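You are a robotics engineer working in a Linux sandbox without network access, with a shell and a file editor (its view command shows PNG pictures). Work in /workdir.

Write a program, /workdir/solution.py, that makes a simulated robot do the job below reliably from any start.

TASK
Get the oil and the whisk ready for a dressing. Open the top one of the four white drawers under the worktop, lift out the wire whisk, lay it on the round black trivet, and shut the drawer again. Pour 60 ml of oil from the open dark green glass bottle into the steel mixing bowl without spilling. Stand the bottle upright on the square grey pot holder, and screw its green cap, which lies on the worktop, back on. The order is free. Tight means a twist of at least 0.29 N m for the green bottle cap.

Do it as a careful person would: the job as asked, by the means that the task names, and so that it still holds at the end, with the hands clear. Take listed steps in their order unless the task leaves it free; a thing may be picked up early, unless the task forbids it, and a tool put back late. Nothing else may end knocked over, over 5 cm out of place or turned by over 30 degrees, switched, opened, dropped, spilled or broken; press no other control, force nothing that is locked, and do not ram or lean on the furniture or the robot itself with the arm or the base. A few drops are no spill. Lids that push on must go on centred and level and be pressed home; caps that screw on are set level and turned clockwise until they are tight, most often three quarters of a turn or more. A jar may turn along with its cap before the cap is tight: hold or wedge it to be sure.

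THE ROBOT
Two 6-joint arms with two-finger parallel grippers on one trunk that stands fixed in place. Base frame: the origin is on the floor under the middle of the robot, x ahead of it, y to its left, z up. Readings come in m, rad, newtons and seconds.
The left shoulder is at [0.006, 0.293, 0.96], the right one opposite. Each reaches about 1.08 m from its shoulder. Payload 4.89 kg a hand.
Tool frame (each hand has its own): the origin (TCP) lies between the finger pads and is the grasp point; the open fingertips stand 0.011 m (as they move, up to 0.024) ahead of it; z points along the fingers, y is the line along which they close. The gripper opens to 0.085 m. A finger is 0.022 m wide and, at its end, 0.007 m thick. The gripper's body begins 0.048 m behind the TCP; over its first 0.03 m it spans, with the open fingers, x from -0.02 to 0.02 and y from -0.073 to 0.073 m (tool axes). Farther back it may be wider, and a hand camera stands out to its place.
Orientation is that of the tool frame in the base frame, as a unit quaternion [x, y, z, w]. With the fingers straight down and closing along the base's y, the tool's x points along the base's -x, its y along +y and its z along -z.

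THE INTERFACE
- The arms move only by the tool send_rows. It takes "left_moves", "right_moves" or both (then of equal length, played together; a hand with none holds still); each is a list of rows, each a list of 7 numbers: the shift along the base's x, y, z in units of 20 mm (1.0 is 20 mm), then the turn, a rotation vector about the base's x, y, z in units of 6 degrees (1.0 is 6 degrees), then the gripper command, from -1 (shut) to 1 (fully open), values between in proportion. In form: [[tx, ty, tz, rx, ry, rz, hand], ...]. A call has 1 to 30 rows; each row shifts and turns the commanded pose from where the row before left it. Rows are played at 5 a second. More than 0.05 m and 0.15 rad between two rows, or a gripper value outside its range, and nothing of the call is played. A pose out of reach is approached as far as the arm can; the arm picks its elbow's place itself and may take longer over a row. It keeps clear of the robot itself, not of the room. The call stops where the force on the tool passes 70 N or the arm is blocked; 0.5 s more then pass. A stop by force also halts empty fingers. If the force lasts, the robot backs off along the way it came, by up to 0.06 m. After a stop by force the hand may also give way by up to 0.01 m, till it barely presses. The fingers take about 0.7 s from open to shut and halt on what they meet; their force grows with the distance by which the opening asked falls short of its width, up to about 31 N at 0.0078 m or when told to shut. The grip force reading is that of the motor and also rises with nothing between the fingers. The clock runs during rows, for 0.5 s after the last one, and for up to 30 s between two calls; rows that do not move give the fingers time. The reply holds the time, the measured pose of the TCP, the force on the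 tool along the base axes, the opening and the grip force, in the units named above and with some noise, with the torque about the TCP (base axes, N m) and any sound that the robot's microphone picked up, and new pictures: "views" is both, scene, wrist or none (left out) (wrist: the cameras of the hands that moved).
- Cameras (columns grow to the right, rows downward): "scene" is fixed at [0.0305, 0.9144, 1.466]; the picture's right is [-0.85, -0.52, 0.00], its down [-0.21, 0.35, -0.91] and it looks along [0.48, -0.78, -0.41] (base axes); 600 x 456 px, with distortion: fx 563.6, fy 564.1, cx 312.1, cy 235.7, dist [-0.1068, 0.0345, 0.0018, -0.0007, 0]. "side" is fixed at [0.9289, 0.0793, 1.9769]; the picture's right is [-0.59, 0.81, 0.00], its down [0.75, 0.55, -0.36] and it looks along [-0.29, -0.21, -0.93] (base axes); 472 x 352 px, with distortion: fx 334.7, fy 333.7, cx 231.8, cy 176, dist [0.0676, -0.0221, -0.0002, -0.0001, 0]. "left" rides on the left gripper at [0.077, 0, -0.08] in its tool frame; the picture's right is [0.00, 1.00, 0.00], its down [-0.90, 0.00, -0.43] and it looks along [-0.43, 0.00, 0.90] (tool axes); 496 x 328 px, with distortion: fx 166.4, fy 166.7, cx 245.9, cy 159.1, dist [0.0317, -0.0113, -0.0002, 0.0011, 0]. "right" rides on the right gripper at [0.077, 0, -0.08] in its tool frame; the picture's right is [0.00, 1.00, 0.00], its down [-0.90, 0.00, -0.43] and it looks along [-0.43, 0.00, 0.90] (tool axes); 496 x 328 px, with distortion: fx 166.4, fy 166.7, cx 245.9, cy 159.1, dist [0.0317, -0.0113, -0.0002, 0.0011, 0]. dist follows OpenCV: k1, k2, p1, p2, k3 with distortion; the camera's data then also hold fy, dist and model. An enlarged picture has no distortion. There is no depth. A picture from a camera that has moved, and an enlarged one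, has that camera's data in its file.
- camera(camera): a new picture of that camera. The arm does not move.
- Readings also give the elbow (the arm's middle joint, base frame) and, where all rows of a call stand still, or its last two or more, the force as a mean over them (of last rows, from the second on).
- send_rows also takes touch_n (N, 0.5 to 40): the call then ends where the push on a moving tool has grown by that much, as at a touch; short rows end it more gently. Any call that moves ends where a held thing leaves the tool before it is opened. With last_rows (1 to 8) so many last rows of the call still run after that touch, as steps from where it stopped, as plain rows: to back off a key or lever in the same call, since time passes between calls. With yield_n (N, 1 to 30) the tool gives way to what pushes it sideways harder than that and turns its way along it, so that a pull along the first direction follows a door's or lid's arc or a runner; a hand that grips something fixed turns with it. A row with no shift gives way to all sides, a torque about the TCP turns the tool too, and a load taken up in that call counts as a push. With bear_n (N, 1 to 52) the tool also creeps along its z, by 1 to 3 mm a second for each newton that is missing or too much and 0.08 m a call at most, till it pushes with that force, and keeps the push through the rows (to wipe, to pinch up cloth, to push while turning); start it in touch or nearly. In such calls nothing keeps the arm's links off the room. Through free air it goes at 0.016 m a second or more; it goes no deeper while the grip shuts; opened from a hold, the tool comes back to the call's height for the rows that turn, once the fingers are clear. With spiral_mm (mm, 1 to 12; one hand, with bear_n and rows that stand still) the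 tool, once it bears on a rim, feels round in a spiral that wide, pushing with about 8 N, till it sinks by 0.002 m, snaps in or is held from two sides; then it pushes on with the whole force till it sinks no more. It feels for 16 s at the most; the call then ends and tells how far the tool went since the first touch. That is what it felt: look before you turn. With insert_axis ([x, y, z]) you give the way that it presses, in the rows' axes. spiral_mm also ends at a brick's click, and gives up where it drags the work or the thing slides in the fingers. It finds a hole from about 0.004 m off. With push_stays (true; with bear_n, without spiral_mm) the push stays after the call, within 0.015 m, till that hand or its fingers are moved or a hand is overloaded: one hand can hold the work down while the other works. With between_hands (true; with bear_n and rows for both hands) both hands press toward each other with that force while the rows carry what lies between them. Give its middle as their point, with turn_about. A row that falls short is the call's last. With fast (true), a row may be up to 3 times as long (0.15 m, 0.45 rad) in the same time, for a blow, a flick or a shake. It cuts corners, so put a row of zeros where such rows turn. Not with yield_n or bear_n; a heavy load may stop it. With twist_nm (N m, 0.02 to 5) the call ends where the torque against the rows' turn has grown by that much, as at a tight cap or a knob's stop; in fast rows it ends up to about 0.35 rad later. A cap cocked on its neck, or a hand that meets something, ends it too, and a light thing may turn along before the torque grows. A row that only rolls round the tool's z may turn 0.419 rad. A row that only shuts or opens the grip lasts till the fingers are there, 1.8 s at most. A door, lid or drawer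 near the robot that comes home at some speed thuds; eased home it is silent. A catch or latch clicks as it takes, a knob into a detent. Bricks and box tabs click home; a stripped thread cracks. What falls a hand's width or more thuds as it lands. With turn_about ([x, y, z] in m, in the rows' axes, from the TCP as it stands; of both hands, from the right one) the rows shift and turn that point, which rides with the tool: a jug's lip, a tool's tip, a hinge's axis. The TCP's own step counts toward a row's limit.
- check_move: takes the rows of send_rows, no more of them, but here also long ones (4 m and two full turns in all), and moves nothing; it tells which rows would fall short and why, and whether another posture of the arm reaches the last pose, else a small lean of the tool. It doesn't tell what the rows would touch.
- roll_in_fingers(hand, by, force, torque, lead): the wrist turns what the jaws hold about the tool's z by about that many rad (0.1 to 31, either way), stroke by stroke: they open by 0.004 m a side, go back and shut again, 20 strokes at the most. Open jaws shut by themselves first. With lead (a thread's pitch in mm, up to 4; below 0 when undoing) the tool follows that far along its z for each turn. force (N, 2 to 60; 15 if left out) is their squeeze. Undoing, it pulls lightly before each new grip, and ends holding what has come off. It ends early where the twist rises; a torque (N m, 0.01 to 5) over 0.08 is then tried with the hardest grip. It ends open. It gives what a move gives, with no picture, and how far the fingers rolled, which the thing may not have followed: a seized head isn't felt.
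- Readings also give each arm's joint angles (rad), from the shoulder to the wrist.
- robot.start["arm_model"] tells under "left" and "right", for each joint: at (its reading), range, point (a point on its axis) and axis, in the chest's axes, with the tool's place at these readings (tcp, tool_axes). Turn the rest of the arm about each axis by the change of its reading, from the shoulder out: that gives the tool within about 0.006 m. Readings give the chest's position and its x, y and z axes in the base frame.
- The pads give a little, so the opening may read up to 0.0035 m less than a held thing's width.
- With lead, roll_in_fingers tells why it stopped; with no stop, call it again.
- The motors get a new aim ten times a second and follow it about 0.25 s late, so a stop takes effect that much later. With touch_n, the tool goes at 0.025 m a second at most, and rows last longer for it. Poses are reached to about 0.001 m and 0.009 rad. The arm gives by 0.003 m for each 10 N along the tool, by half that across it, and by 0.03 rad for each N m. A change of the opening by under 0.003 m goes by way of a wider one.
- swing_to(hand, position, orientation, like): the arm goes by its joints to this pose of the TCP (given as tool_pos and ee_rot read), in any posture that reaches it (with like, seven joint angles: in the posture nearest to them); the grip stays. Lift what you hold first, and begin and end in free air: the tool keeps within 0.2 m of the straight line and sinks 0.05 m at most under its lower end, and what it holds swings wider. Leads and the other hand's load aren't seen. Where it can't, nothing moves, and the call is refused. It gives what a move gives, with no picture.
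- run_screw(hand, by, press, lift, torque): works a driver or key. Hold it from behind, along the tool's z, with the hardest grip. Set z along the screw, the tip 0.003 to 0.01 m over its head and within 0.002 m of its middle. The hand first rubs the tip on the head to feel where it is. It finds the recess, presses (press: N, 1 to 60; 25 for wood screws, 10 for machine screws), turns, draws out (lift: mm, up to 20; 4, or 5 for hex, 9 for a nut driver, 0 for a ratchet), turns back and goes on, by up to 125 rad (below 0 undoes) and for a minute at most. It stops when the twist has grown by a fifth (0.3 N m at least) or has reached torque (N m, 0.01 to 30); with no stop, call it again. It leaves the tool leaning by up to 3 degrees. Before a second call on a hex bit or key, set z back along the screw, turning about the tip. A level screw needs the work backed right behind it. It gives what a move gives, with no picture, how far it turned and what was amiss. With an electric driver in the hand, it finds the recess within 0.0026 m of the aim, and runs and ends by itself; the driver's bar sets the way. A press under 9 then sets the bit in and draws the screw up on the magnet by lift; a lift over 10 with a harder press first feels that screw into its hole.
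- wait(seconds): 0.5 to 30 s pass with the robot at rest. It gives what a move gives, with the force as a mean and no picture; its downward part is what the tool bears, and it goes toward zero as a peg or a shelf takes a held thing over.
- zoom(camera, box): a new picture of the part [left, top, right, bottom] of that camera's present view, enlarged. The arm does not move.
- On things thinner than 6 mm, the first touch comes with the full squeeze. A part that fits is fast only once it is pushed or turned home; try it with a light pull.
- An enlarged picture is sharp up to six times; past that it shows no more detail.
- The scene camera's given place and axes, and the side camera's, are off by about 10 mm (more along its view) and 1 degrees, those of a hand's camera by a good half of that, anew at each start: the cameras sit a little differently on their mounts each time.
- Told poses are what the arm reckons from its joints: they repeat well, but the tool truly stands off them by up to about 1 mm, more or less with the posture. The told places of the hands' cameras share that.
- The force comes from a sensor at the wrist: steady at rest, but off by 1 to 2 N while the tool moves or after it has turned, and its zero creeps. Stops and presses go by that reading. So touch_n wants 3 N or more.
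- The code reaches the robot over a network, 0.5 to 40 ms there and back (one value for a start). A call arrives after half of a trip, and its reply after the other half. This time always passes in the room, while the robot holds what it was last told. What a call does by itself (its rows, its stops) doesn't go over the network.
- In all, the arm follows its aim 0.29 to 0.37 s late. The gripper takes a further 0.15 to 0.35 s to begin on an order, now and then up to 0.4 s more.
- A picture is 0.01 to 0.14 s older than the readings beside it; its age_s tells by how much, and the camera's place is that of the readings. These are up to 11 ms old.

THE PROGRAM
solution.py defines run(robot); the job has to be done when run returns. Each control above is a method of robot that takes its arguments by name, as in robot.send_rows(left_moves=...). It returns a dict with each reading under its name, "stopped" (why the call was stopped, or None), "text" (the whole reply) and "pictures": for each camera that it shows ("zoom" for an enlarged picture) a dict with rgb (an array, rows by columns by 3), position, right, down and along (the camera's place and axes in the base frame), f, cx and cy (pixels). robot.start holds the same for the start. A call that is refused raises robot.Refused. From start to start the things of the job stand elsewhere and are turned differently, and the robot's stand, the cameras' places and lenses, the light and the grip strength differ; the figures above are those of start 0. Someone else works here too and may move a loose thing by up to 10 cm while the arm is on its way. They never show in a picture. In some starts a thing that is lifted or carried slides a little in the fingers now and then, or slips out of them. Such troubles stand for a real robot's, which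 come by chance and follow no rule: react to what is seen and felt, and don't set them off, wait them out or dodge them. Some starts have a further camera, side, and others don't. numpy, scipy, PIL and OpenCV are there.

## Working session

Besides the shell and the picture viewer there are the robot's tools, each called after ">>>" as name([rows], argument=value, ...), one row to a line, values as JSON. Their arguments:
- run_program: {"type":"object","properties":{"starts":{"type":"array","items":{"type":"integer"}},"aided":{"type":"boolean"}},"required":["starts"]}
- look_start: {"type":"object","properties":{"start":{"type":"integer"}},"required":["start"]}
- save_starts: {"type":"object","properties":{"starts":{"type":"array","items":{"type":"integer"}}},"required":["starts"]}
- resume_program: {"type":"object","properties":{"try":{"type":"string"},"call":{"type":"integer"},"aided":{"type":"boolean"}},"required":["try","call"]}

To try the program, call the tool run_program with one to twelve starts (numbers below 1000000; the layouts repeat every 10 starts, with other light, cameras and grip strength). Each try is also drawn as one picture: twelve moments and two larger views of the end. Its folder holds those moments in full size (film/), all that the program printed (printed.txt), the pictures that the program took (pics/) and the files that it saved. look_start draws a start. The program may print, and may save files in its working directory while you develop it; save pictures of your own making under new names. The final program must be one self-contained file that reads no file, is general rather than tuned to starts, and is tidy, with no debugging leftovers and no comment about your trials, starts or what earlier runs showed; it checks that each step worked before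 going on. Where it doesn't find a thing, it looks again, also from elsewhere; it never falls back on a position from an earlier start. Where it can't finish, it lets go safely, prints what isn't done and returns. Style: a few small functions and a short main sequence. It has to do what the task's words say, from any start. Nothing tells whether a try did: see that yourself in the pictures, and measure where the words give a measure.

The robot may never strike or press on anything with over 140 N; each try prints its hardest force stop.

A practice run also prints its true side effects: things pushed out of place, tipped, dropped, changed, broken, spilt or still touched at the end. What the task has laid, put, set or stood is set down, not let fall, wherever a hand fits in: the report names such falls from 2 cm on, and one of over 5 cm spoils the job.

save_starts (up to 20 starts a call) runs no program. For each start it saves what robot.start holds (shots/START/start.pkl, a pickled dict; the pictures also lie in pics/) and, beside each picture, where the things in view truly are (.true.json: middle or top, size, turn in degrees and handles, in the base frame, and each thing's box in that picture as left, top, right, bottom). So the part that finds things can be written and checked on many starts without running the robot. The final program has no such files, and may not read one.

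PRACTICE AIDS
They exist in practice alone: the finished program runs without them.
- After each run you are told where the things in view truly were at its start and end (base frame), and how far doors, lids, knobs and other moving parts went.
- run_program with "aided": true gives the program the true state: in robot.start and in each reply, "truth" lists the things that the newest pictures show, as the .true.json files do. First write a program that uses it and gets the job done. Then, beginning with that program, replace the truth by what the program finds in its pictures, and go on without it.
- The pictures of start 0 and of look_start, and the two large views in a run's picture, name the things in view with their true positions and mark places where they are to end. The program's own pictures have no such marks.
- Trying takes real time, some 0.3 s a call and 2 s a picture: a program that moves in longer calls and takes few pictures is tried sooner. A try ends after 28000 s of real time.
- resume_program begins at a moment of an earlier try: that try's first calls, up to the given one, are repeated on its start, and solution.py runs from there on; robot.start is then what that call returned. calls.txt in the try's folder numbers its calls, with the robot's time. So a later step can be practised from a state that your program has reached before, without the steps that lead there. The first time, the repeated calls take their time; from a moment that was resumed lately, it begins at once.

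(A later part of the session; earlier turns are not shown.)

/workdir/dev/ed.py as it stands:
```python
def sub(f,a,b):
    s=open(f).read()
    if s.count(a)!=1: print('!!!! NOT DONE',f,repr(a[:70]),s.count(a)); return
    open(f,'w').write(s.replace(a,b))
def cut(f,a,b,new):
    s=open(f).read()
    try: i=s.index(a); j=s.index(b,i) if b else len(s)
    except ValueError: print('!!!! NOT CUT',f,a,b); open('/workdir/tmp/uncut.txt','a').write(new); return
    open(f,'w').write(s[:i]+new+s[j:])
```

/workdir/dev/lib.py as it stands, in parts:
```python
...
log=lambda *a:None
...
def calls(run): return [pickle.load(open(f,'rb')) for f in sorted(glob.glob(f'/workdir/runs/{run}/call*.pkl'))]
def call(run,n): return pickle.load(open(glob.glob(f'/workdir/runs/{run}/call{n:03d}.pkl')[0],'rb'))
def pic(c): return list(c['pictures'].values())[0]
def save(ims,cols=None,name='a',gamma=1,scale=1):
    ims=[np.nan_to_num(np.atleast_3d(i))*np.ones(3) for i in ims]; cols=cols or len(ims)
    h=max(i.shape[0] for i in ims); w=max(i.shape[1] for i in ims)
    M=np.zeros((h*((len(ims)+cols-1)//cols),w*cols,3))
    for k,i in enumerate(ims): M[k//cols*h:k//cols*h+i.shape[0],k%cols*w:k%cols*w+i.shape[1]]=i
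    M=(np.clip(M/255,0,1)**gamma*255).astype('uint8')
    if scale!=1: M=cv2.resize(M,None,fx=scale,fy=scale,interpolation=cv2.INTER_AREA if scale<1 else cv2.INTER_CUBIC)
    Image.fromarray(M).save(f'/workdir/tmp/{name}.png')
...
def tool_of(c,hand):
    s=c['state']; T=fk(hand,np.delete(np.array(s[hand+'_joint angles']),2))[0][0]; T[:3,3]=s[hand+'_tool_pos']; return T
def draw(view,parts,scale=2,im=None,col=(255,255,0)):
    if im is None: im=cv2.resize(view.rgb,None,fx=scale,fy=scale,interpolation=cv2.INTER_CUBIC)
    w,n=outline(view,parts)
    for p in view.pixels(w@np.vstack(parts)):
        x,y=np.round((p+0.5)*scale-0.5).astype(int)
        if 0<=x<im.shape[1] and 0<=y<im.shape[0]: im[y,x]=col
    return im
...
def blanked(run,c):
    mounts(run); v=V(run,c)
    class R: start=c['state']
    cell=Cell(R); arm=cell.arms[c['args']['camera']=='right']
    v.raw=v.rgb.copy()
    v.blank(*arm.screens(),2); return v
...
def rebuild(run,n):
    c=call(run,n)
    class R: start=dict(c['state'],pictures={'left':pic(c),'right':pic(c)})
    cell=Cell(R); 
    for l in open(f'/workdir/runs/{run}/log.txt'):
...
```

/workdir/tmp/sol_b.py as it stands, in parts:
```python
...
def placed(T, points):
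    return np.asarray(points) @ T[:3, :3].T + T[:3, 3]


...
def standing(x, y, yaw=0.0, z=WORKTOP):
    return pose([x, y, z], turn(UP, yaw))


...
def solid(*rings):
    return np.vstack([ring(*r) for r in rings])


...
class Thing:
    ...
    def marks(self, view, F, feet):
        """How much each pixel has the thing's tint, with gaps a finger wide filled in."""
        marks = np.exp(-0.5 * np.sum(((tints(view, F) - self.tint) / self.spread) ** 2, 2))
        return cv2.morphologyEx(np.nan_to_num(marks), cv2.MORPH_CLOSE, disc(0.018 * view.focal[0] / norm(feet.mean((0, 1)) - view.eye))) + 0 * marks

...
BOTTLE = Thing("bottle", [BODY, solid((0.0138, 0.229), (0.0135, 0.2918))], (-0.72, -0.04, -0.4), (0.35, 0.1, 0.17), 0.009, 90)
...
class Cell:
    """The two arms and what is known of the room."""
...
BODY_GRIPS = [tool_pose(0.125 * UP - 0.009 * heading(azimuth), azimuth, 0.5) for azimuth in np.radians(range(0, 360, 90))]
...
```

```bash
cd /workdir/dev; cat drawer.py cap.py e8.py
```

```text
DRAWER_FLOOR = 0.729
WHISK_BALLS = np.array([[*whisk_axis(x), np.interp(x, *WHISK_PROFILE.T)] for x in np.linspace(-0.135, 0.12, 10)])


def handle_pose(F, out, pitch, skew, side):
    G = tool_pose(placed(F, [-out, 0, HANDLE]), yaw_of(F), pitch)
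    return backed(G @ pose([0, 0, 0], turn([1, 0, 0], skew) @ turn(UP, side * np.pi / 2)), 0.006)


def drawer_grips(F, start, end):
    """Costs, poses at both ends and openings: on the handle or, well out, on the top edge of the drawer's front."""
    pitches, skews = np.radians([20, 30, 40, 50]), np.radians(range(-45, 46, 15))
    for first, last, skew, side in product(pitches, pitches, skews, (-1, 1)):
        if (last - first) * (end - start) >= 0 and min(first, last) < 0.8:
            yield 0.3 * (abs(skew) + abs(last - first)), handle_pose(F, start, first, skew, side), handle_pose(F, end, last, skew, side), 0.036
    for u, side in product((0, -0.1, 0.1, -0.16, 0.16), (-1, 1)) if min(start, end) > 0.15 else ():
        yield 2 + abs(u), *(F @ tool_pose([0.043 - out, u, 0.823], side * np.pi / 2, np.pi / 2) for out in (start, end)), 0.06


def drawer_plans(cell, start, end):
    for arm, (cost, A, B, opening) in product(cell.free, drawer_grips(cell.front, start, end)):
        ease = arm.ease(line(backed(A, 0.04), A, B, backed(B, 0.04), step=0.08), ignore=["drawer", "handle"], opening=opening)
        yield merit(ease, 0.015, cost), arm, A, B, opening


def slide_drawer(cell, end):
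    """Take the top drawer to so far out; the last of the way home goes by feel."""
    start, inwards = cell.drawn, cell.front[:3, 0]
    arm, A, B, arm.opening = best(drawer_plans(cell, start, end), "move the drawer")
    arm.go(backed(A, 0.04))
    try:
        arm.seize("drawer", [backed(A, 0.04), A], (0.006, arm.opening - 0.018), [B if end else moved(B, -0.012 * inwards)])
        home = not end and arm.move(moved(B, 0.012 * inwards), speed=0.01, touch_n=18)
    finally:
        pulled = (backed(A, -0.006) - backed(arm.pose, -0.006))[:3, 3] @ inwards
        cell.draw(start if "drawer" in cell.obstacles else max(0.0, start + pulled))
        arm.let_go()
    arm.park()
    if abs(cell.drawn - end) > 0.008 or not (end or home):
        raise Trouble("the drawer didn't follow")


def drawer_stops(cell):
    """How far out a hand can take the handle, and how far the trunk lets the drawer come."""
    front = lambda out: placed(cell.front, [[0.03 - out, u, 0.78] for u in (-0.25, 0.25)] + [[-0.01 - out, u, 0.78] for u in (-0.1, 0.1)])
    outs = [out for out in np.arange(0.46, 0.15, -0.01) if distance_to(cell.obstacles["robot"][0], front(out)).min() > 0.012]
    for out in outs[::2]:
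        if any(plan[0] > 0.004 for plan in drawer_plans(cell, 0, out)):
            return out, outs[0]
    raise Trouble("the drawer has no room to open")


def open_drawer(cell):
    for out in drawer_stops(cell):
        if out > cell.drawn + 0.03:
            slide_drawer(cell, out)


def shut_drawer(cell):
    if not ranked(drawer_plans(cell, cell.drawn, 0)):
        slide_drawer(cell, drawer_stops(cell)[0] - 0.02)
    slide_drawer(cell, 0.0)


def pinch(point, floor, azimuth, pitch, lean=0.0):
    """A pose in which the fingertips shut on a point and stay just clear of the floor under it."""
    G = turned(tool_pose(point, azimuth, pitch), point, heading(azimuth), lean)
    lowest = placed(G, list(product((-0.009, 0.009), (-0.026, 0.026), [0.023])))[:, 2].min()
    return backed(G, (floor + 0.003 - lowest) / -G[2, 2])


def carried(grip, balls):
    """Balls of a thing's frame in that of the tool, whose pose in the thing's frame is the grip."""
    return np.column_stack([placed(inv(grip), balls[:, :3]), balls[:, 3]])


def whisk_floors(cell):
    """Where the whisk may lie: in the drawer or, later, on the worktop above it."""
    drawer = grid([-cell.drawn, 0, DRAWER_FLOOR], ([1, 0, 0], 0.06, min(0.51, cell.drawn + 0.07)), ([0, 1, 0], -0.21, 0.21), FINE)
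    worktop = grid(WORKTOP * UP, ([1, 0, 0], 0.02, 0.32), ([0, 1, 0], -0.25, 0.3), FINE)
    return placed(cell.front, drawer), placed(cell.front, worktop)


def see_whisk(cell):
    """Look for the whisk from one place after another till it shows clearly."""
    found = [(0.42, None)]
    for azimuths, floor in product((range(-40, 41, 10), range(-90, -19, 10), range(20, 91, 10)), whisk_floors(cell)):
        points = floor[::20, ::20].reshape(-1, 3)
        for arm in sorted(cell.free, key=lambda arm: norm(arm.pose[:3, 3] - points.mean(0))):
            if goals := arm.viewpoints(points, (0.5, 0.45, 0.4, 0.34), (65, 75, 55), np.degrees(yaw_of(cell.front)) + azimuths):
                arm.go(*goals)
                found.append(find_whisk(arm.look(floor), cell.front, floor))
                arm.park()
                break
        score, W = max(found, key=score_of)
        if score > 0.54:
            break
    if W is None:
        raise Trouble("the whisk isn't to be seen")
    return W


def way_up(cell, W):
    """The whisk's poses from where it lies to above the worktop, turned and drawn out from under it as far as needed."""
    if W[2, 3] > WORKTOP - 0.01:
        return [moved(W, 0.06 * UP)]
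    for swing in np.radians([0, 20, -20, 40, -40, 60, -60]):
        V = W @ standing(0, 0, swing, 0.015)
        centres, radii = placed(inv(cell.front) @ V, WHISK_BALLS[:, :3])[:, :2], WHISK_BALLS[:, 3:]
        least, most = ([0.08 - cell.drawn, -0.195] - centres + radii).max(0), ([-0.015, 0.195] - centres - radii).min(0)
        if least[0] < most[0]:
            break
    V = moved(V, cell.front[:3, :2] @ np.clip(0, least, most))
    return [moved(W, 0.008 * UP), V, moved(V, (WORKTOP + 0.05 - V[2, 3]) * UP)]


def whisk_grips(cell, W):
    """By the handle where it can be reached, else by the wires."""
    stations, lift = ((-0.045, 0), (-0.07, 0.2), (-0.032, 0.3), (-0.1, 0.6), (0.02, 1.5), (0.05, 1.7), (0.095, 2)), way_up(cell, W)
    for (x, cost), azimuth, pitch, lean in product(stations, (0, np.pi), np.radians(range(60, 136, 15)), (0, -0.2, 0.2, -0.4, 0.4)):
        grip = pinch(whisk_axis(x), 0, azimuth, pitch, lean)
        opening = min(OPEN, 2 * np.interp(x, *WHISK_PROFILE.T) + 0.024)
        for arm in cell.free:
            ease = arm.ease([backed(W @ grip, 0.14), backed(W @ grip, 0.05), W @ grip, *lift @ grip], ignore=["whisk", "trivet"], opening=opening)
            yield merit(ease, 0.02, cost + 2 * abs(lean) + 0.5 * abs(pitch - 1.5)), arm, grip, opening


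def whisk_beds(cell, arm, grip):
    """Ways to lay the whisk on the trivet, its heavy handle a little inward, its ends off the pot holder and the worktop's edge."""
    for yaw in np.radians(range(0, 360, 10)):
        W = standing(*cell.places[TRIVET][:2, 3], yaw, WORKTOP + TRIVET_HEIGHT) @ pose([0.015, 0, 0])
        ease = arm.ease([moved(W @ grip, 0.04 * UP), W @ grip, backed(W @ grip, 0.05)], ignore=["whisk", "trivet", "pot holder"], load=carried(grip, WHISK_BALLS), opening=0.045)
        centres, radii = placed(W, WHISK_BALLS[:, :3]), WHISK_BALLS[:, 3]
        crowding = np.max([0.14 - norm(centres - cell.places[HOLDER][:3, 3], axis=1) + radii, 0.03 - placed(inv(cell.front), centres)[:, 0] + radii], initial=0)
        yield merit(ease, 0.015, 20 * crowding + 0.05 * norm(difference(arm.pose, W @ grip)[1])), W


def take_whisk(cell):
    W = see_whisk(cell)
    grips = ranked(whisk_grips(cell, W))
    arm, grip, opening = best(islice((option for option in grips if ranked(whisk_beds(cell, *option[1:3]))), 1), "take the whisk")
    arm.go(backed(W @ grip, 0.14))
    arm.opening, arm.hold = opening, grip
    arm.move(backed(W @ grip, 0.05))
    arm.seize("whisk", [backed(W @ grip, 0.05), W @ grip], (0.005, opening - 0.008), way_up(cell, W) @ grip, carried(grip, WHISK_BALLS))
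    return arm


def whisk_on_trivet(cell):
    """Whether the middle of the whisk shows well inside the trivet's edge."""
    top = moved(cell.places[TRIVET], TRIVET_HEIGHT * UP)
    floor = cell.around(top, 0.2, FINE)
    found = (find_whisk(arm.look(floor), cell.front, floor) for arm in cell.free)
    return any(score > 0.35 and norm((W - top)[:2, 3]) < 0.06 for score, W in found)


def move_whisk(cell):
    for thing in (HOLDER, TRIVET):
        cell.seek(thing, cell.free)
    arm = cell.holder("whisk") or take_whisk(cell)
    W, = best(whisk_beds(cell, arm, arm.hold), "lay the whisk on the trivet")
    arm.go(moved(W @ arm.hold, 0.04 * UP), upright=True)
    cell.confirm(TRIVET, cell.free, 0.025)
    arm.set_down(W @ arm.hold)
    arm.let_go()
    cell.obstacles["whisk"] = [block(W, [-0.145, -0.03, 0], [0.145, 0.03, 0.025]), block(W, [0.03, -0.03, 0], [0.145, 0.03, 0.055])]
    arm.park()
    if not whisk_on_trivet(cell):
        raise Trouble("the whisk doesn't show on the trivet")


CAP_BALLS = np.array([[0, 0, 0.011, 0.018]])
AZIMUTHS = np.radians(range(0, 360, 10))
CAP_GRIPS = {pitch: np.array([pinch(0.012 * UP, 0, azimuth, np.radians(pitch)) for azimuth in AZIMUTHS]) for pitch in (90, 80, 70, 62, 56, 50)}
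CAP_RIMS, MOUTH_RIMS = solid((0.01645, 0), (0.01615, 0.0219)), solid((0.0136, 0), (0.0106, 0))
TIGHT = 0.5


def cap_picks(cell, B):
    """For each arm and pitch of the hand, the best grip on the cap, with the bottle standing at B."""
    picks, C = [], cell.places[CAP]
    for arm, (pitch, grips) in product(cell.arms, CAP_GRIPS.items()):
        options = dict(ignore=["cap", "pot holder", "worktop", "bottle"], extra=BOTTLE.columns(B), other=arm.other.resting, load=NO_LOAD, opening=0.055)
        eases = np.minimum(arm.eases(C @ grips, **options), arm.eases(moved(C, 0.06 * UP) @ grips, **options))
        beside = [distance_to(cell.obstacles["pot holder"][0], placed(C @ grip, [[0, y, 0.02] for y in (-0.032, 0.032)])).min() for grip in grips]
        picks += ranked((merit(ease, 0.03, 100 * max(0, 0.005 - gap)), arm, pitch, grip) for ease, gap, grip in zip(eases, beside, grips))[:1]
    return picks


def cap_plans(B, picks):
    """Ways for one hand to pick the cap and turn it, from an azimuth by a sweep, while the other steadies the bottle with a grip."""
    for (score, arm, pitch, pick), grip in product(picks, BODY_GRIPS):
        helper, way_in, empty = arm.other, [level_back(B @ grip, 0.075), B @ grip], dict(load=NO_LOAD, opening=OPEN)
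        steady = helper.ease(way_in, ignore=["bottle", "pot holder", "cap"], other=arm.resting, **empty)
        if steady > 0.003:
            overs = [pose(B[:3, 3] + (BOTTLE_HEIGHT + z) * UP) @ CAP_GRIPS[pitch] for z in (-0.022, 0.035)]
            eases = np.min([arm.eases(poses, ignore=["bottle"], other=helper.swept(way_in, **empty), load=NO_LOAD, opening=0.05) for poses in overs], 0)
            for k, count in product(range(36), (4, 6, 9, 12)):
                ease = min(steady, eases[k - np.arange(count + 1)].min())
                yield score ** 0.5 * merit(ease, 0.025, 100 / pitch - 0.5 * np.log(count)), arm, pick, grip, AZIMUTHS[k], AZIMUTHS[count]


def take_cap(cell, arm, grip):
    arm.go(moved(cell.places[CAP] @ grip, 0.06 * UP))
    cell.confirm(CAP)
    G, arm.opening, arm.hold = cell.places[CAP] @ grip, 0.055, grip
    arm.seize("cap", [moved(G, 0.035 * UP), G], (0.029, 0.036), [moved(G, 0.05 * UP)], carried(grip, CAP_BALLS))


def see_cap_and_mouth(cell, arm):
    """The middle of the held cap's lower edge, its lean between the fingers, and the middle of the bottle's mouth below it."""
    cell.call("wait", seconds=0.5)
    cap, mouth = (arm.pose @ inv(arm.hold))[:3, 3], cell.places[BOTTLE][:3, 3] + BOTTLE_HEIGHT * UP
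    log("expected", cap, mouth)
    cap_view, mouth_view = (arm.look(point + solid((0.028, -0.005), (0.028, 0.025)), blanked=False) for point in (cap, mouth))
    cap, _ = find_circles(cap_view, cap, CAP_RIMS, (0.008, 0.008, 0.007))
    leaning = ((*find_circles(cap_view, cap, CAP_RIMS @ turn(arm.pose[:3, 1], -lean), [0.003] * 3), lean) for lean in np.radians(range(-16, 17, 4)))
    cap, cap_fit, lean = max(leaning, key=itemgetter(1))
    mouth, mouth_fit = find_circles(mouth_view, mouth, MOUTH_RIMS, (0.014, 0.014, 0))
    log("capfit", cap_fit, cap, "mouth", mouth_fit, mouth, round(np.degrees(lean)))
    if min(cap_fit, mouth_fit) < 0.45:
        raise Trouble("the cap and the bottle's mouth don't show clearly")
    return cap, lean, mouth


def seat_cap(cell, arm):
    """Lower the cap level over the neck, feeling round for it if it bears on the rim; give a point on its axis."""
    cap, lean, mouth = see_cap_and_mouth(cell, arm)
    on_rim, in_hand = moved(turned(arm.pose, cap, arm.pose[:3, 1], -lean), mouth - cap), placed(inv(arm.pose), cap)
    for height in (0.01, 0.006):
        arm.move(moved(on_rim, height * UP), speed=0.04)
    arm.move(moved(on_rim, -0.02 * UP), speed=0.008, touch_n=4)
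    sunk = lambda: (on_rim - arm.pose)[2, 3]
    log("sunk", sunk())
    if sunk() < 0.01:
        cell.call("send_rows", **{arm.hand + "_moves": [arm.row()] * 5}, bear_n=8, spiral_mm=5, insert_axis=[0, 0, -1])
        log("sunk", sunk(), (arm.pose - on_rim)[:2, 3])
    if sunk() < 0.01:
        arm.move(moved(on_rim, 0.035 * UP), speed=0.04)
        raise Trouble("the cap doesn't go over the neck")
    arm.origin = []
    return placed(arm.pose, in_hand)


def screw_cap(arm, axis, sweep):
    """Turn the cap clockwise, stroke by stroke, till the twist stops it in two strokes running; give the whole turn."""
    seat, angle, total, stopped = arm.pose, 0.0, 0.0, False
    helix = lambda a, b: [moved(turned(seat, axis, UP, -angle), -0.0007 * angle * UP) for angle in np.linspace(a, b, 12)]
    while total < 4 * np.pi:
        arm.grip(0.05)
        arm.move(*helix(angle, 0), speed=0.24)
        arm.grip(0)
        again, parts = stopped, np.linspace(0, sweep, int(sweep / 0.5) + 2)
        stopped = any(arm.follow(helix(a, b), 0.04 if again else 0.1, twist_nm=TIGHT) for a, b in zip(parts, parts[1:]))
        angle = -difference(seat, arm.pose)[1][2]
        total += max(angle, 0.05)
        log("stroke", angle, total, stopped)
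        if stopped and again and angle < 0.3:
            return total
    raise Trouble("the cap doesn't tighten")


def cap_bottle(cell):
    stand_bottle(cell)
    cell.locate(CAP)
    B = cell.places[BOTTLE]
    arm, pick, grip, azimuth, sweep = best(cap_plans(B, cap_picks(cell, B)), "screw the cap on")
    log("plan pitch", round(np.degrees(np.arcsin(-pick[2, 2]))), "off", round(1000 * norm((B - cell.places[HOLDER])[:2, 3])))
    take_cap(cell, arm, pick)
    arm.go(pose(B[:3, 3] + (BOTTLE_HEIGHT + 0.035) * UP, turn(UP, azimuth - yaw_of(pick))) @ pick)
    arm.other.seize("bottle", reach_bottle(cell, arm.other, grip), (0.064, 0.076))
    axis = seat_cap(cell, arm)
    total = screw_cap(arm, axis, sweep)
    for hand in (arm, arm.other):
        hand.let_go()
        log(hand.look(axis + solid((0.04, -0.04), (0.04, 0.04)), blanked=False) and "")
    log(truth(cell).get('green bottle cap'), truth(cell).get('olive oil bottle'))
    cell.put(BOTTLE, cell.places[BOTTLE])
    for hand in (arm, arm.other):
        hand.park()
    if total < 4:
        raise Trouble("the cap stuck early")


def run(robot):
    robot.start["pictures"] = {h: robot.camera(camera=h)["pictures"][h] for h in ("left", "right")}
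    cell = Cell(robot)
    arm = cell.arms[0]
    arm.opening = 0
    G = arm.pose
    arm.picture()
    for dz, tilt in ((0.012, 0), (0.035, 0), (0.06, 0), (0.01, 0.12), (0.01, -0.12)):
        arm.grip(OPEN); arm.move(moved(turned(G, G[:3, 3], G[:3, 1], tilt), dz * UP)); arm.grip(0); arm.picture()
    arm.grip(OPEN); arm.move(G); arm.grip(0)
    arm.move(moved(G, 0.1 * UP)); arm.picture()
    arm.move(moved(turned(G, G[:3, 3], UP, 0.6), [0.2, 0.05, 0.15])); arm.picture()
```

```bash
cd /workdir/dev; cat lib.py | head -80; ls ../runs/017_start85; cat ../runs/017_start85/log.txt | head -60
```

```text
import os,pickle,glob,sys,json
from PIL import Image
for _f in open('/workdir/dev/parts.txt').read().split():
    exec(compile(open(f'/workdir/dev/{_f}.py').read(),_f+'.py','exec'))
from mock import load
log=lambda *a:None
np.set_printoptions(precision=4,suppress=True,linewidth=170)
def true_front(T):
    d = T['top worktop drawer']; a = -unit(d['axis']); h = np.array(d['handles'][0]) + a * d['now']
    return pose(h * [1, 1, 0], np.column_stack([a, np.cross(UP, a), UP]))
def calls(run): return [pickle.load(open(f,'rb')) for f in sorted(glob.glob(f'/workdir/runs/{run}/call*.pkl'))]
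def call(run,n): return pickle.load(open(glob.glob(f'/workdir/runs/{run}/call{n:03d}.pkl')[0],'rb'))
def pic(c): return list(c['pictures'].values())[0]
def save(ims,cols=None,name='a',gamma=1,scale=1):
    ims=[np.nan_to_num(np.atleast_3d(i))*np.ones(3) for i in ims]; cols=cols or len(ims)
    h=max(i.shape[0] for i in ims); w=max(i.shape[1] for i in ims)
    M=np.zeros((h*((len(ims)+cols-1)//cols),w*cols,3))
    for k,i in enumerate(ims): M[k//cols*h:k//cols*h+i.shape[0],k%cols*w:k%cols*w+i.shape[1]]=i
    M=(np.clip(M/255,0,1)**gamma*255).astype('uint8')
    if scale!=1: M=cv2.resize(M,None,fx=scale,fy=scale,interpolation=cv2.INTER_AREA if scale<1 else cv2.INTER_CUBIC)
    Image.fromarray(M).save(f'/workdir/tmp/{name}.png')
def ruled(im,n):
    im=np.nan_to_num(im).copy(); im[::n,::3]=[255,255,0]; im[::3,::n]=[255,255,0]; return im
def tool_of(c,hand):
    s=c['state']; T=fk(hand,np.delete(np.array(s[hand+'_joint angles']),2))[0][0]; T[:3,3]=s[hand+'_tool_pos']; return T
def draw(view,parts,scale=2,im=None,col=(255,255,0)):
    if im is None: im=cv2.resize(view.rgb,None,fx=scale,fy=scale,interpolation=cv2.INTER_CUBIC)
    w,n=outline(view,parts)
    for p in view.pixels(w@np.vstack(parts)):
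        x,y=np.round((p+0.5)*scale-0.5).astype(int)
        if 0<=x<im.shape[1] and 0<=y<im.shape[0]: im[y,x]=col
    return im
R9=[f'009_start{r}' for r in [0,1,2,3,4,5,6,7,8,9,18,22]]
R5=[f'005_start{r}' for r in range(10,20)]
MOUNTS=pickle.load(open('/workdir/tmp/mounts.pkl','rb')) if os.path.exists('/workdir/tmp/mounts.pkl') else {}
def V(run,c): return View(pic(c),inv(MOUNT)@MOUNTS[run,c['args']['camera']])
def TR(cs):
    T={}
    for c in cs:
        for t in c['state'].get('truth',[]): T[t['name']]=t
    return T
def crop(v,p,rad,n=330,parts=None):
    p=np.array(p); q=v.pixels(p); s=rad*v.focal[0]/((p-v.eye)@v.frame[:3,2]); k=n/2/s
    im=cv2.warpAffine(v.rgb,np.array([[-k,0,n/2+k*q[0]],[0,-k,n/2+k*q[1]]]),(n,n),flags=cv2.INTER_CUBIC)
    if parts is not None:
        w,_=outline(v,parts)
        for x,y in np.round(n/2-k*(v.pixels(w@np.vstack(parts))-q)).astype(int):
            if 0<=x<n and 0<=y<n: im[y,x]=(255,255,0)
    return im
def into(v,T):
    v.frame=np.linalg.inv(T)@v.frame; return v
def true_pose(t): return standing(*t['centre'][:2],np.radians(t['yaw']),t['foot_top_z'][0])
NAMES={'bottle':'olive oil bottle','cap':'green bottle cap','bowl':'steel mixing bowl','pot holder':'pot holder','trivet':'trivet'}
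import re
def mounts(run):
    if (run,'left') not in MOUNTS:
        L=[l for l in open(f'/workdir/runs/{run}/log.txt') if l.startswith('mount')][:2]
        for h,l in zip(('left','right'),L):
            x=np.array([float(v) for v in re.findall(r'-?\d+\.\d*',l)[1:]]); MOUNTS[run,h]=pose(MOUNT[:3,3]+x[:3],turn(x[3:],1)@MOUNT[:3,:3])
    return MOUNTS
def blanked(run,c):
    mounts(run); v=V(run,c)
    class R: start=c['state']
    cell=Cell(R); arm=cell.arms[c['args']['camera']=='right']
    v.raw=v.rgb.copy()
    v.blank(*arm.screens(),2); return v
def finds(run):
    last=[]
    for l in open(f'/workdir/runs/{run}/log.txt'):
        if m:=re.match(r'#(\d+) (zoom|camera)',l): last.append(int(m[1]))
        elif m:=re.match(r'(bottle|trivet|cap|pot holder|bowl) (\d) ',l): yield m[1],last[-int(m[2]):],l
R10=[f'010_start{r}' for r in [20,21,32,23,24,25,26,27,28,29]]
THINGS={t.name:t for t in (BOTTLE,CAP,BOWL,HOLDER,TRIVET)}
R11=[f'011_start{r}' for r in [30,31,42,33,34,35,36,37,38,39]]
def show_finds(items,cols=3,scale=.66,gamma=.7):
    ims=[]
    for run,n0 in items:
        for name,ns,l in finds(run):
            if ns[0]!=n0: continue
            x=[float(v) for v in re.findall(r'-?\d+\.\d*',l)]
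call001.pkl
call005.pkl
call009.pkl
call013.pkl
call017.pkl
call021.pkl
call026.pkl
call028.pkl
calls.txt
film
film.png
log.txt
pics
printed.txt
solution.py
#1 camera left []
#2 126.4 send l 1 [0.4856, 0.3838, 0.9948] [0.7, -0.5, -0.4] [-0.02, 0.04, -0.06] 0.0852 
#3 127.4 send l 2 [0.4856, 0.3838, 1.0073] [0.1, -0.9, -0.6] [-0.01, -0.01, 0.03] 0.0852 
#4 129.3 send l 1 [0.4857, 0.3838, 1.0073] [0.9, -0.5, -0.5] [-0.04, 0.07, 0.03] 0.0695 
#5 camera left []
#6 130.6 send l 1 [0.4857, 0.3838, 1.0073] [0.6, -0.6, -0.5] [-0.03, 0.02, -0.04] 0.0852 
#7 131.8 send l 3 [0.4858, 0.384, 1.0295] [0.3, -0.3, -1.1] [-0.12, -0.03, -0.02] 0.0852 
#8 133.7 send l 1 [0.4857, 0.3841, 1.0295] [-0.3, -0.8, -0.1] [0.02, -0.04, 0.03] 0.07 
#9 camera left []
#10 135.2 send l 1 [0.4857, 0.3841, 1.0295] [-0.1, -0.7, -0.4] [0.0, -0.03, 0.04] 0.0852 
#11 136.4 send l 3 [0.4861, 0.3834, 1.0552] [0.2, -0.6, -0.4] [-0.01, 0.0, 0.0] 0.0852 
#12 138.3 send l 1 [0.4857, 0.3835, 1.0551] [0.2, -0.5, -0.4] [-0.01, 0.01, -0.07] 0.07 
#13 camera left []
#14 139.6 send l 1 [0.4857, 0.3835, 1.0551] [0.3, -0.6, -1.3] [-0.11, -0.02, -0.01] 0.0848 
#15 141.0 send l 4 [0.486, 0.3838, 1.0043] [-0.1, -1.1, -0.4] [0.04, -0.01, 0.06] 0.0848 
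#16 143.1 send l 1 [0.4858, 0.3839, 1.0042] [-0.3, -1.5, -0.8] [0.01, -0.1, 0.21] 0.0695 
#17 camera left []
#18 144.4 send l 1 [0.4858, 0.3839, 1.0042] [-0.8, -1.5, -0.8] [0.04, -0.08, 0.14] 0.0852 
#19 146.0 send l 5 [0.4855, 0.3844, 1.005] [0.5, -0.3, -0.4] [-0.04, 0.0, -0.04] 0.0852 
#20 148.1 send l 1 [0.4856, 0.3845, 1.0049] [0.3, -0.2, -0.1] [-0.02, 0.03, 0.09] 0.0695 
#21 camera left []
#22 149.6 send l 1 [0.4856, 0.3845, 1.0049] [0.2, -0.5, -0.4] [-0.04, -0.01, 0.02] 0.0852 
#23 150.8 send l 3 [0.4857, 0.3832, 0.9955] [0.6, -1.4, -0.2] [0.06, 0.02, 0.0] 0.0852 
#24 152.9 send l 1 [0.4859, 0.3832, 0.9954] [0.2, -2.0, -0.1] [0.1, -0.01, 0.05] 0.0695 
#25 154.7 send l 6 [0.4853, 0.3838, 1.0943] [0.2, -0.8, -8.5] [0.07, 0.02, 0.0] 0.0695 
#26 camera left []
#27 157.8 send l 12 [0.6863, 0.433, 1.1445] [-2.1, -0.7, -8.5] [0.1, -0.15, 0.24] 0.0695 
#28 camera left []
```

```bash
cd /workdir/dev; cat > t.py <<'E'
from lib import *
cs=calls('017_start85')
save([pic(c)['rgb'][::-1,::-1] for c in cs],cols=3,scale=0.7,gamma=.7)
E
python3 t.py
```

```text
(no output)
```

View /workdir/tmp/a.png

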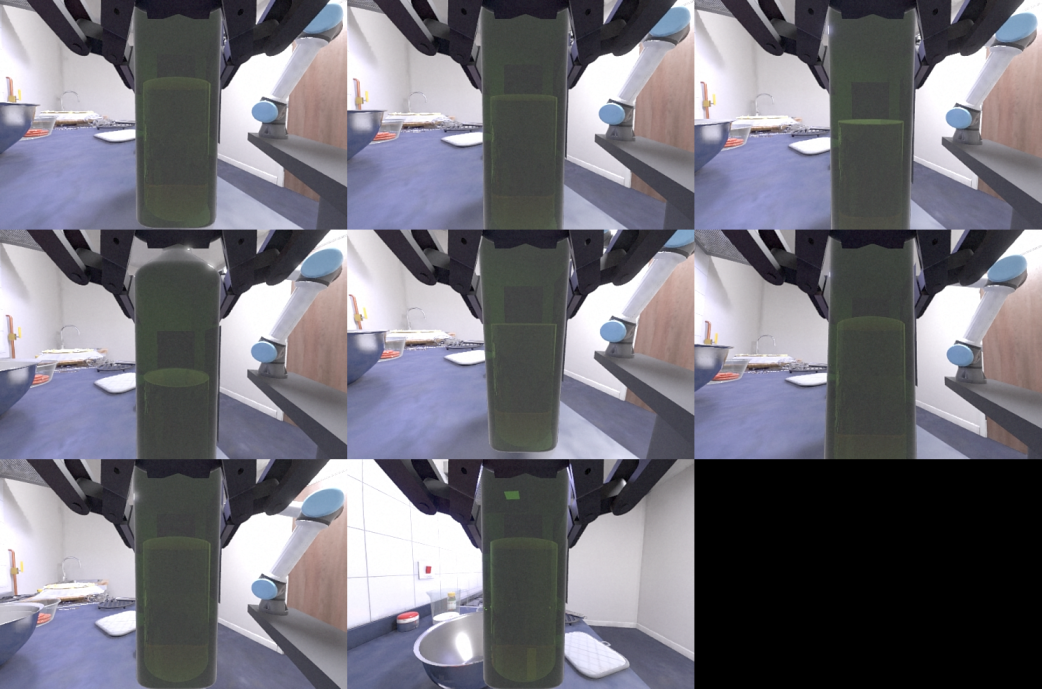

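```bash
cd /workdir/runs; grep -H "^hold" 01[3-6]*/log.txt | awk '{print}' | python3 -c "
import sys,re
n=0
for l in sys.stdin:
    x=[float(v) for v in re.findall(r'-?\d+\.\d*',l.split('hold')[1])]
    n+=1
    if abs(x[2])>0.005 or x[3]<0.55: print(l.strip()[:150])
print(n)
"; grep -B3 -A3 "^hold" 016_start85/log.txt | cut -c1-150 | head -40
```

```text
013_start45/log.txt:hold [-0.0004 -0.0001  0.027 ] 0.63 0.12457519614689957 {'name': 'olive oil bottle', 'centre': [0.488, 0.374, 1.065], 'size': [0.0
013_start54/log.txt:hold [ 0.0007 -0.0043 -0.1123] 0.41 0.12227778052956623 {'name': 'olive oil bottle', 'centre': [0.81, 0.686, 1.149], 'size': [0.07
013_start59/log.txt:hold [ 0.0014  0.0018 -0.0065] 0.91 0.12704242808771127 {'name': 'olive oil bottle', 'centre': [0.479, 0.694, 1.066], 'size': [0.0
013_start59/log.txt:hold [ 0.0032 -0.0044 -0.1134] 0.51 0.12710123929331768 {'name': 'olive oil bottle', 'centre': [0.778, 0.85, 1.156], 'size': [0.07
014_start44/log.txt:hold [ 0.0018 -0.0041 -0.0066] 0.61 0.9985586472215302 [1.005, 1.298]
014_start44/log.txt:hold [0.0035 0.     0.0063] 0.68 0.9371510845639383 [0.937, 1.23]
014_start45/log.txt:hold [-0.0011 -0.0043 -0.0089] 0.48 0.9974295824058855 [1.011, 1.303]
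014_start50/log.txt:hold [ 0.0041 -0.0006 -0.0063] 0.73 0.9131973889216676 [0.918, 1.211]
014_start51/log.txt:hold [ 0.0051 -0.0063 -0.0045] 0.36 0.9252010866769903 [0.923, 1.223]
014_start53/log.txt:hold [-0.002  -0.0061 -0.0075] 0.7 0.9986334812223905 [1.009, 1.301]
014_start56/log.txt:hold [ 0.007  -0.006  -0.0069] 0.47 0.9246657799398306 [0.926, 1.225]
014_start58/log.txt:hold [ 0.0044 -0.0058 -0.007 ] 0.72 0.9222170589262763 [0.928, 1.221]
014_start62/log.txt:hold [ 0.0072  0.0042 -0.0054] 0.7 0.9133087209380344 [0.919, 1.211]
014_start64/log.txt:hold [ 0.0003 -0.0003 -0.0076] 0.42 0.9996617721750427 [1.008, 1.301]
014_start64/log.txt:hold [-0.0023  0.005   0.0083] 0.44 0.9394848362509609 [0.94, 1.232]
014_start65/log.txt:hold [-0.0016 -0.0033 -0.0075] 0.67 0.9981004658717438 [1.009, 1.302]
014_start65/log.txt:hold [-0.0006 -0.0016  0.0106] 0.66 0.9412859004130445 [0.942, 1.234]
014_start69/log.txt:hold [ 0.0003 -0.0035 -0.007 ] 0.63 0.9998618862157514 [1.007, 1.3]
014_start69/log.txt:hold [ 0.0009  0.0014 -0.0069] 0.84 0.9241307639236783 [0.924, 1.217]
015_start70/log.txt:hold [ 0.0092 -0.0022 -0.0072] 0.87 0.9122479441214656 None
015_start70/log.txt:hold [ 0.0033 -0.001   0.0052] 0.71 1.0115670828536076 None
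015_start74/log.txt:hold [ 0.0039  0.007  -0.0073] 0.78 0.9230639379786413 None
015_start75/log.txt:hold [0.0013 0.0005 0.0023] 0.51 0.933420167934227 None
015_start76/log.txt:hold [ 0.0088 -0.0043 -0.0204] 0.54 0.9108015489726138 None
015_start78/log.txt:hold [ 0.0045  0.004  -0.0052] 0.59 0.9258945634935916 None
015_start78/log.txt:hold [ 0.005  -0.0049 -0.0077] 0.76 0.9220806634170642 None
015_start79/log.txt:hold [-0.0034 -0.0036 -0.0068] 0.65 0.9986579114345301 None
016_start80/log.txt:hold [ 0.0083 -0.0045 -0.0061] 0.97 0.9131671783858349 None
016_start80/log.txt:hold [ 0.0025 -0.0013  0.0056] 0.63 1.01089925381504 None
016_start81/log.txt:hold [ 0.0048  0.0035 -0.0119] 0.77 0.9186870095537698 None
016_start82/log.txt:hold [ 0.0035 -0.0015 -0.0051] 0.66 0.925623141293395 None
016_start83/log.txt:hold [ 0.0012  0.0056 -0.006 ] 0.72 0.9134244411785358 None
016_start83/log.txt:hold [ 0.0001 -0.0036 -0.0072] 0.51 0.9984539256162519 None
016_start83/log.txt:hold [0.0052 0.0041 0.0056] 0.68 0.9366705885417398 None
016_start84/log.txt:hold [-0.0007 -0.0032 -0.0066] 0.53 0.9991916641165758 None
016_start84/log.txt:hold [0.0027 0.0021 0.0083] 0.68 0.9381944327321984 None
016_start85/log.txt:hold [-0.0012 -0.0029 -0.0369] 0.67 0.9686946216186242 None
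016_start85/log.txt:hold [-0.004  -0.0057 -0.0156] 0.46 0.9145597754628405 None
016_start85/log.txt:hold [ 0.0047  0.0062 -0.0218] 0.34 0.9078189527181204 None
016_start85/log.txt:hold [0.0033 0.0035 0.0131] 0.38 0.9426264773217125 None
016_start85/log.txt:hold [ 0.0053  0.0059 -0.012 ] 0.35 0.9186887066640121 None
016_start85/log.txt:hold [0.0012 0.0018 0.0103] 0.33 0.9405484907581233 None
016_start85/log.txt:hold [ 0.0054  0.0054 -0.009 ] 0.38 0.9220064749983687 None
016_start85/log.txt:hold [0.001  0.0012 0.0109] 0.34 0.9414154834474896 None
016_start85/log.txt:hold [0.0004 0.0003 0.0083] 0.37 0.9384777112414182 None
016_start85/log.txt:hold [-0.0009 -0.0011  0.0078] 0.41 0.938738412752167 None
016_start85/log.txt:hold [-0.0049 -0.0062 -0.0018] 0.48 0.9284994711472816 None
016_start85/log.txt:hold [-0.0054 -0.0067 -0.0067] 0.43 0.9234683088771878 None
016_start85/log.txt:hold [-0.005  -0.007  -0.0055] 0.44 0.9248548048423607 None
016_start85/log.txt:hold [-0.0052 -0.0063 -0.0017] 0.43 0.9289790837623663 None
016_start85/log.txt:hold [-0.0042 -0.0053  0.0093] 0.43 0.9396095354849647 None
016_start86/log.txt:hold [-0.0034 -0.0049 -0.0085] 0.86 0.922339233420752 None
016_start88/log.txt:hold [ 0.0059 -0.0031 -0.0069] 0.74 0.9234626954686131 None
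016_start89/log.txt:hold [-0.0007 -0.0025 -0.005 ] 0.52 1.0018168507838736 None
016_start92/log.txt:hold [ 0.0021 -0.0007 -0.0063] 0.67 0.9248089624033125 None
122
#90 125.0 send l 1 [0.4858, 0.3836, 0.9948] [0.6, -0.4, -0.3] [0.01, 0.04, -0.01] 0.0695 
#91 126.7 send l 5 [0.4864, 0.3846, 1.045] [-0.2, -1.0, -8.3] [0.09, 0.01, 0.05] 0.0695 
#92 zoom right [227  91 357 177]
hold [ 0.0021  0.0076 -0.003 ] 0.74 0.916932365011593 None
#93 127.9 send l 2 [0.4856, 0.3848, 1.0484] [0.6, -0.8, -8.7] [0.03, 0.04, -0.06] 0.0695 
#94 zoom right [187 108 270 162]
bowl 1 0.68 1.0 [ 0.8775  0.4148 -0.0963] 0.61
#95 133.7 send l 21 [0.8688, 0.5917, 1.1336] [-4.3, -0.2, -8.7] [0.08, -0.35, 0.17] 0.0695 
#96 zoom right [194 138 285 198]
hold [-0.0012 -0.0029 -0.0369] 0.67 0.9686946216186242 None
#97 138.9 send r 17 [0.7696, 0.1684, 1.222] [-2.9, -3.4, 4.1] [-0.05, -0.4, -0.09] 0.0852 
plan watch 0.53 51
#98 zoom right [110   0 412 199]
--
#104 zoom right [166  46 278 120]
pot holder 1 0.97 0.88 [0.7411 0.1331 2.7704] 0.7
#105 zoom right [142  76 293 176]
hold [-0.004  -0.0057 -0.0156] 0.46 0.9145597754628405 None
#106 155.0 send l 2 [0.7411, 0.1417, 1.1011] [0.7, -0.8, -7.9] [0.14, 0.06, -0.08] 0.0695 
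#107 159.6 send l 20 [0.7406, 0.142, 1.0508] [-0.2, -0.7, -8.0] [0.13, -0.01, 0.02] 0.0695 
TROUBLE nothing bears the bottle
--
#116 zoom right [168  48 278 121]
pot holder 1 0.97 0.88 [0.7407 0.1332 2.7718] 0.7
#117 zoom right [144  77 294 177]
hold [ 0.0047  0.0062 -0.0218] 0.34 0.9078189527181204 None
#118 173.8 send l 2 [0.7401, 0.1416, 1.1016] [0.6, 0.0, -8.3] [0.04, 0.04, -0.08] 0.0695 
#119 178.4 send l 20 [0.7408, 0.1421, 1.0484] [0.0, -0.3, -7.5] [0.15, 0.0, 0.0] 0.0695 
TROUBLE nothing bears the bottle
--
#125 zoom right [165  46 277 120]
pot holder 1 0.97 0.87 [0.7406 0.1331 2.7706] 0.69
#126 zoom right [142  75 293 175]
hold [0.0033 0.0035 0.0131] 0.38 0.9426264773217125 None
#127 184.3 send l 2 [0.7412, 0.1422, 1.1018] [-0.1, 0.2, -8.0] [0.06, -0.01, 0.0] 0.0695 
#128 188.9 send l 20 [0.7408, 0.1418, 1.0486] [0.0, -0.3, -8.2] [0.07, 0.01, 0.01] 0.0695 
TROUBLE nothing bears the bottle
--
#134 zoom right [165  47 276 120]
pot holder 1 0.97 0.9 [0.741  0.1333 2.7712] 0.7
```

```bash
cd /workdir/dev; cat > t.py <<'E'
from lib import *
import glob
def holds(run):
    last=None
    for l in open(f'/workdir/runs/{run}/log.txt'):
        if m:=re.match(r'#(\d+) (zoom|camera)',l): last=int(m[1])
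        elif l.startswith('hold'): yield last,l
def front(run):
    l=[l for l in open(f'/workdir/runs/{run}/log.txt') if l.startswith('front')][-1]
    x=[float(v) for v in re.findall(r'-?\d+\.\d*',l)]; return standing(*x[4:7],z=0)
if __name__=='__main__':
  ims=[]
  for run,n in (('016_start85',96),('016_start85',105),('015_start76',[n for n,l in holds('015_start76') if '-0.0204' in l][0])):
    c=call(run,n); v=blanked(run,c); h='left' if c['args']['camera']=='right' else 'right'
    B=tool_of(c,h)@inv(BODY_GRIPS[0]); F=front(run)
    region = placed(B, BOTTLE.corners) + solid((0.03, -0.08), (0.03, 0.02))[:, None]
    m=BOTTLE.marks(v,F,region)
    im=draw(v,[placed(B,p) for p in BOTTLE.parts],1); ims+= [im[::-1,::-1],m[::-1,::-1]*255]
  save(ims,cols=2,scale=.7,gamma=.7)
E
python3 t.py
```

```text
Traceback (most recent call last):
  File "/workdir/dev/t.py", line 14, in <module>
    c=call(run,n); v=blanked(run,c); h='left' if c['args']['camera']=='right' else 'right'
                     ~~~~~~~^^^^^^^
  File "/workdir/dev/lib.py", line 64, in blanked
    cell=Cell(R); arm=cell.arms[c['args']['camera']=='right']
  File "cell.py", line 8, in __init__
    self.arms = [Arm(self, "left"), Arm(self, "right")]
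                 ~~~^^^^^^^^^^^^^^
  File "arm.py", line 8, in __init__
    self.told_mount = inv(self.pose) @ View(cell.robot.start["pictures"][hand]).frame
                                            ~~~~~~~~~~~~~~~~^^^^^^^^^^^^
KeyError: 'pictures'
```

View /workdir/tmp/a.png

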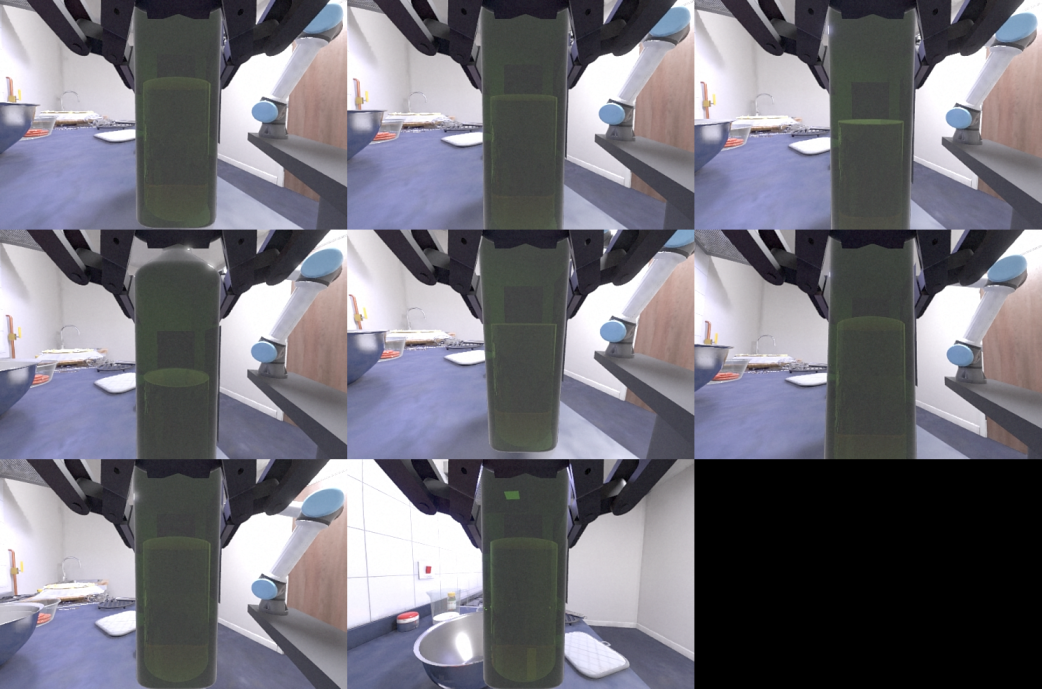

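```bash
cd /workdir/dev; python3 - <<'E'
from ed import *
sub('lib.py',"    class R: start=c['state']\n    cell=Cell(R); arm=cell.arms[c['args']['camera']=='right']","    class R: start=dict(c['state'],pictures={'left':pic(c),'right':pic(c)})\n    cell=Cell(R); arm=cell.arms[c['args']['camera']=='right']")
E
cp t.py th.py; python3 t.py && echo ok
```

```text
ok
```

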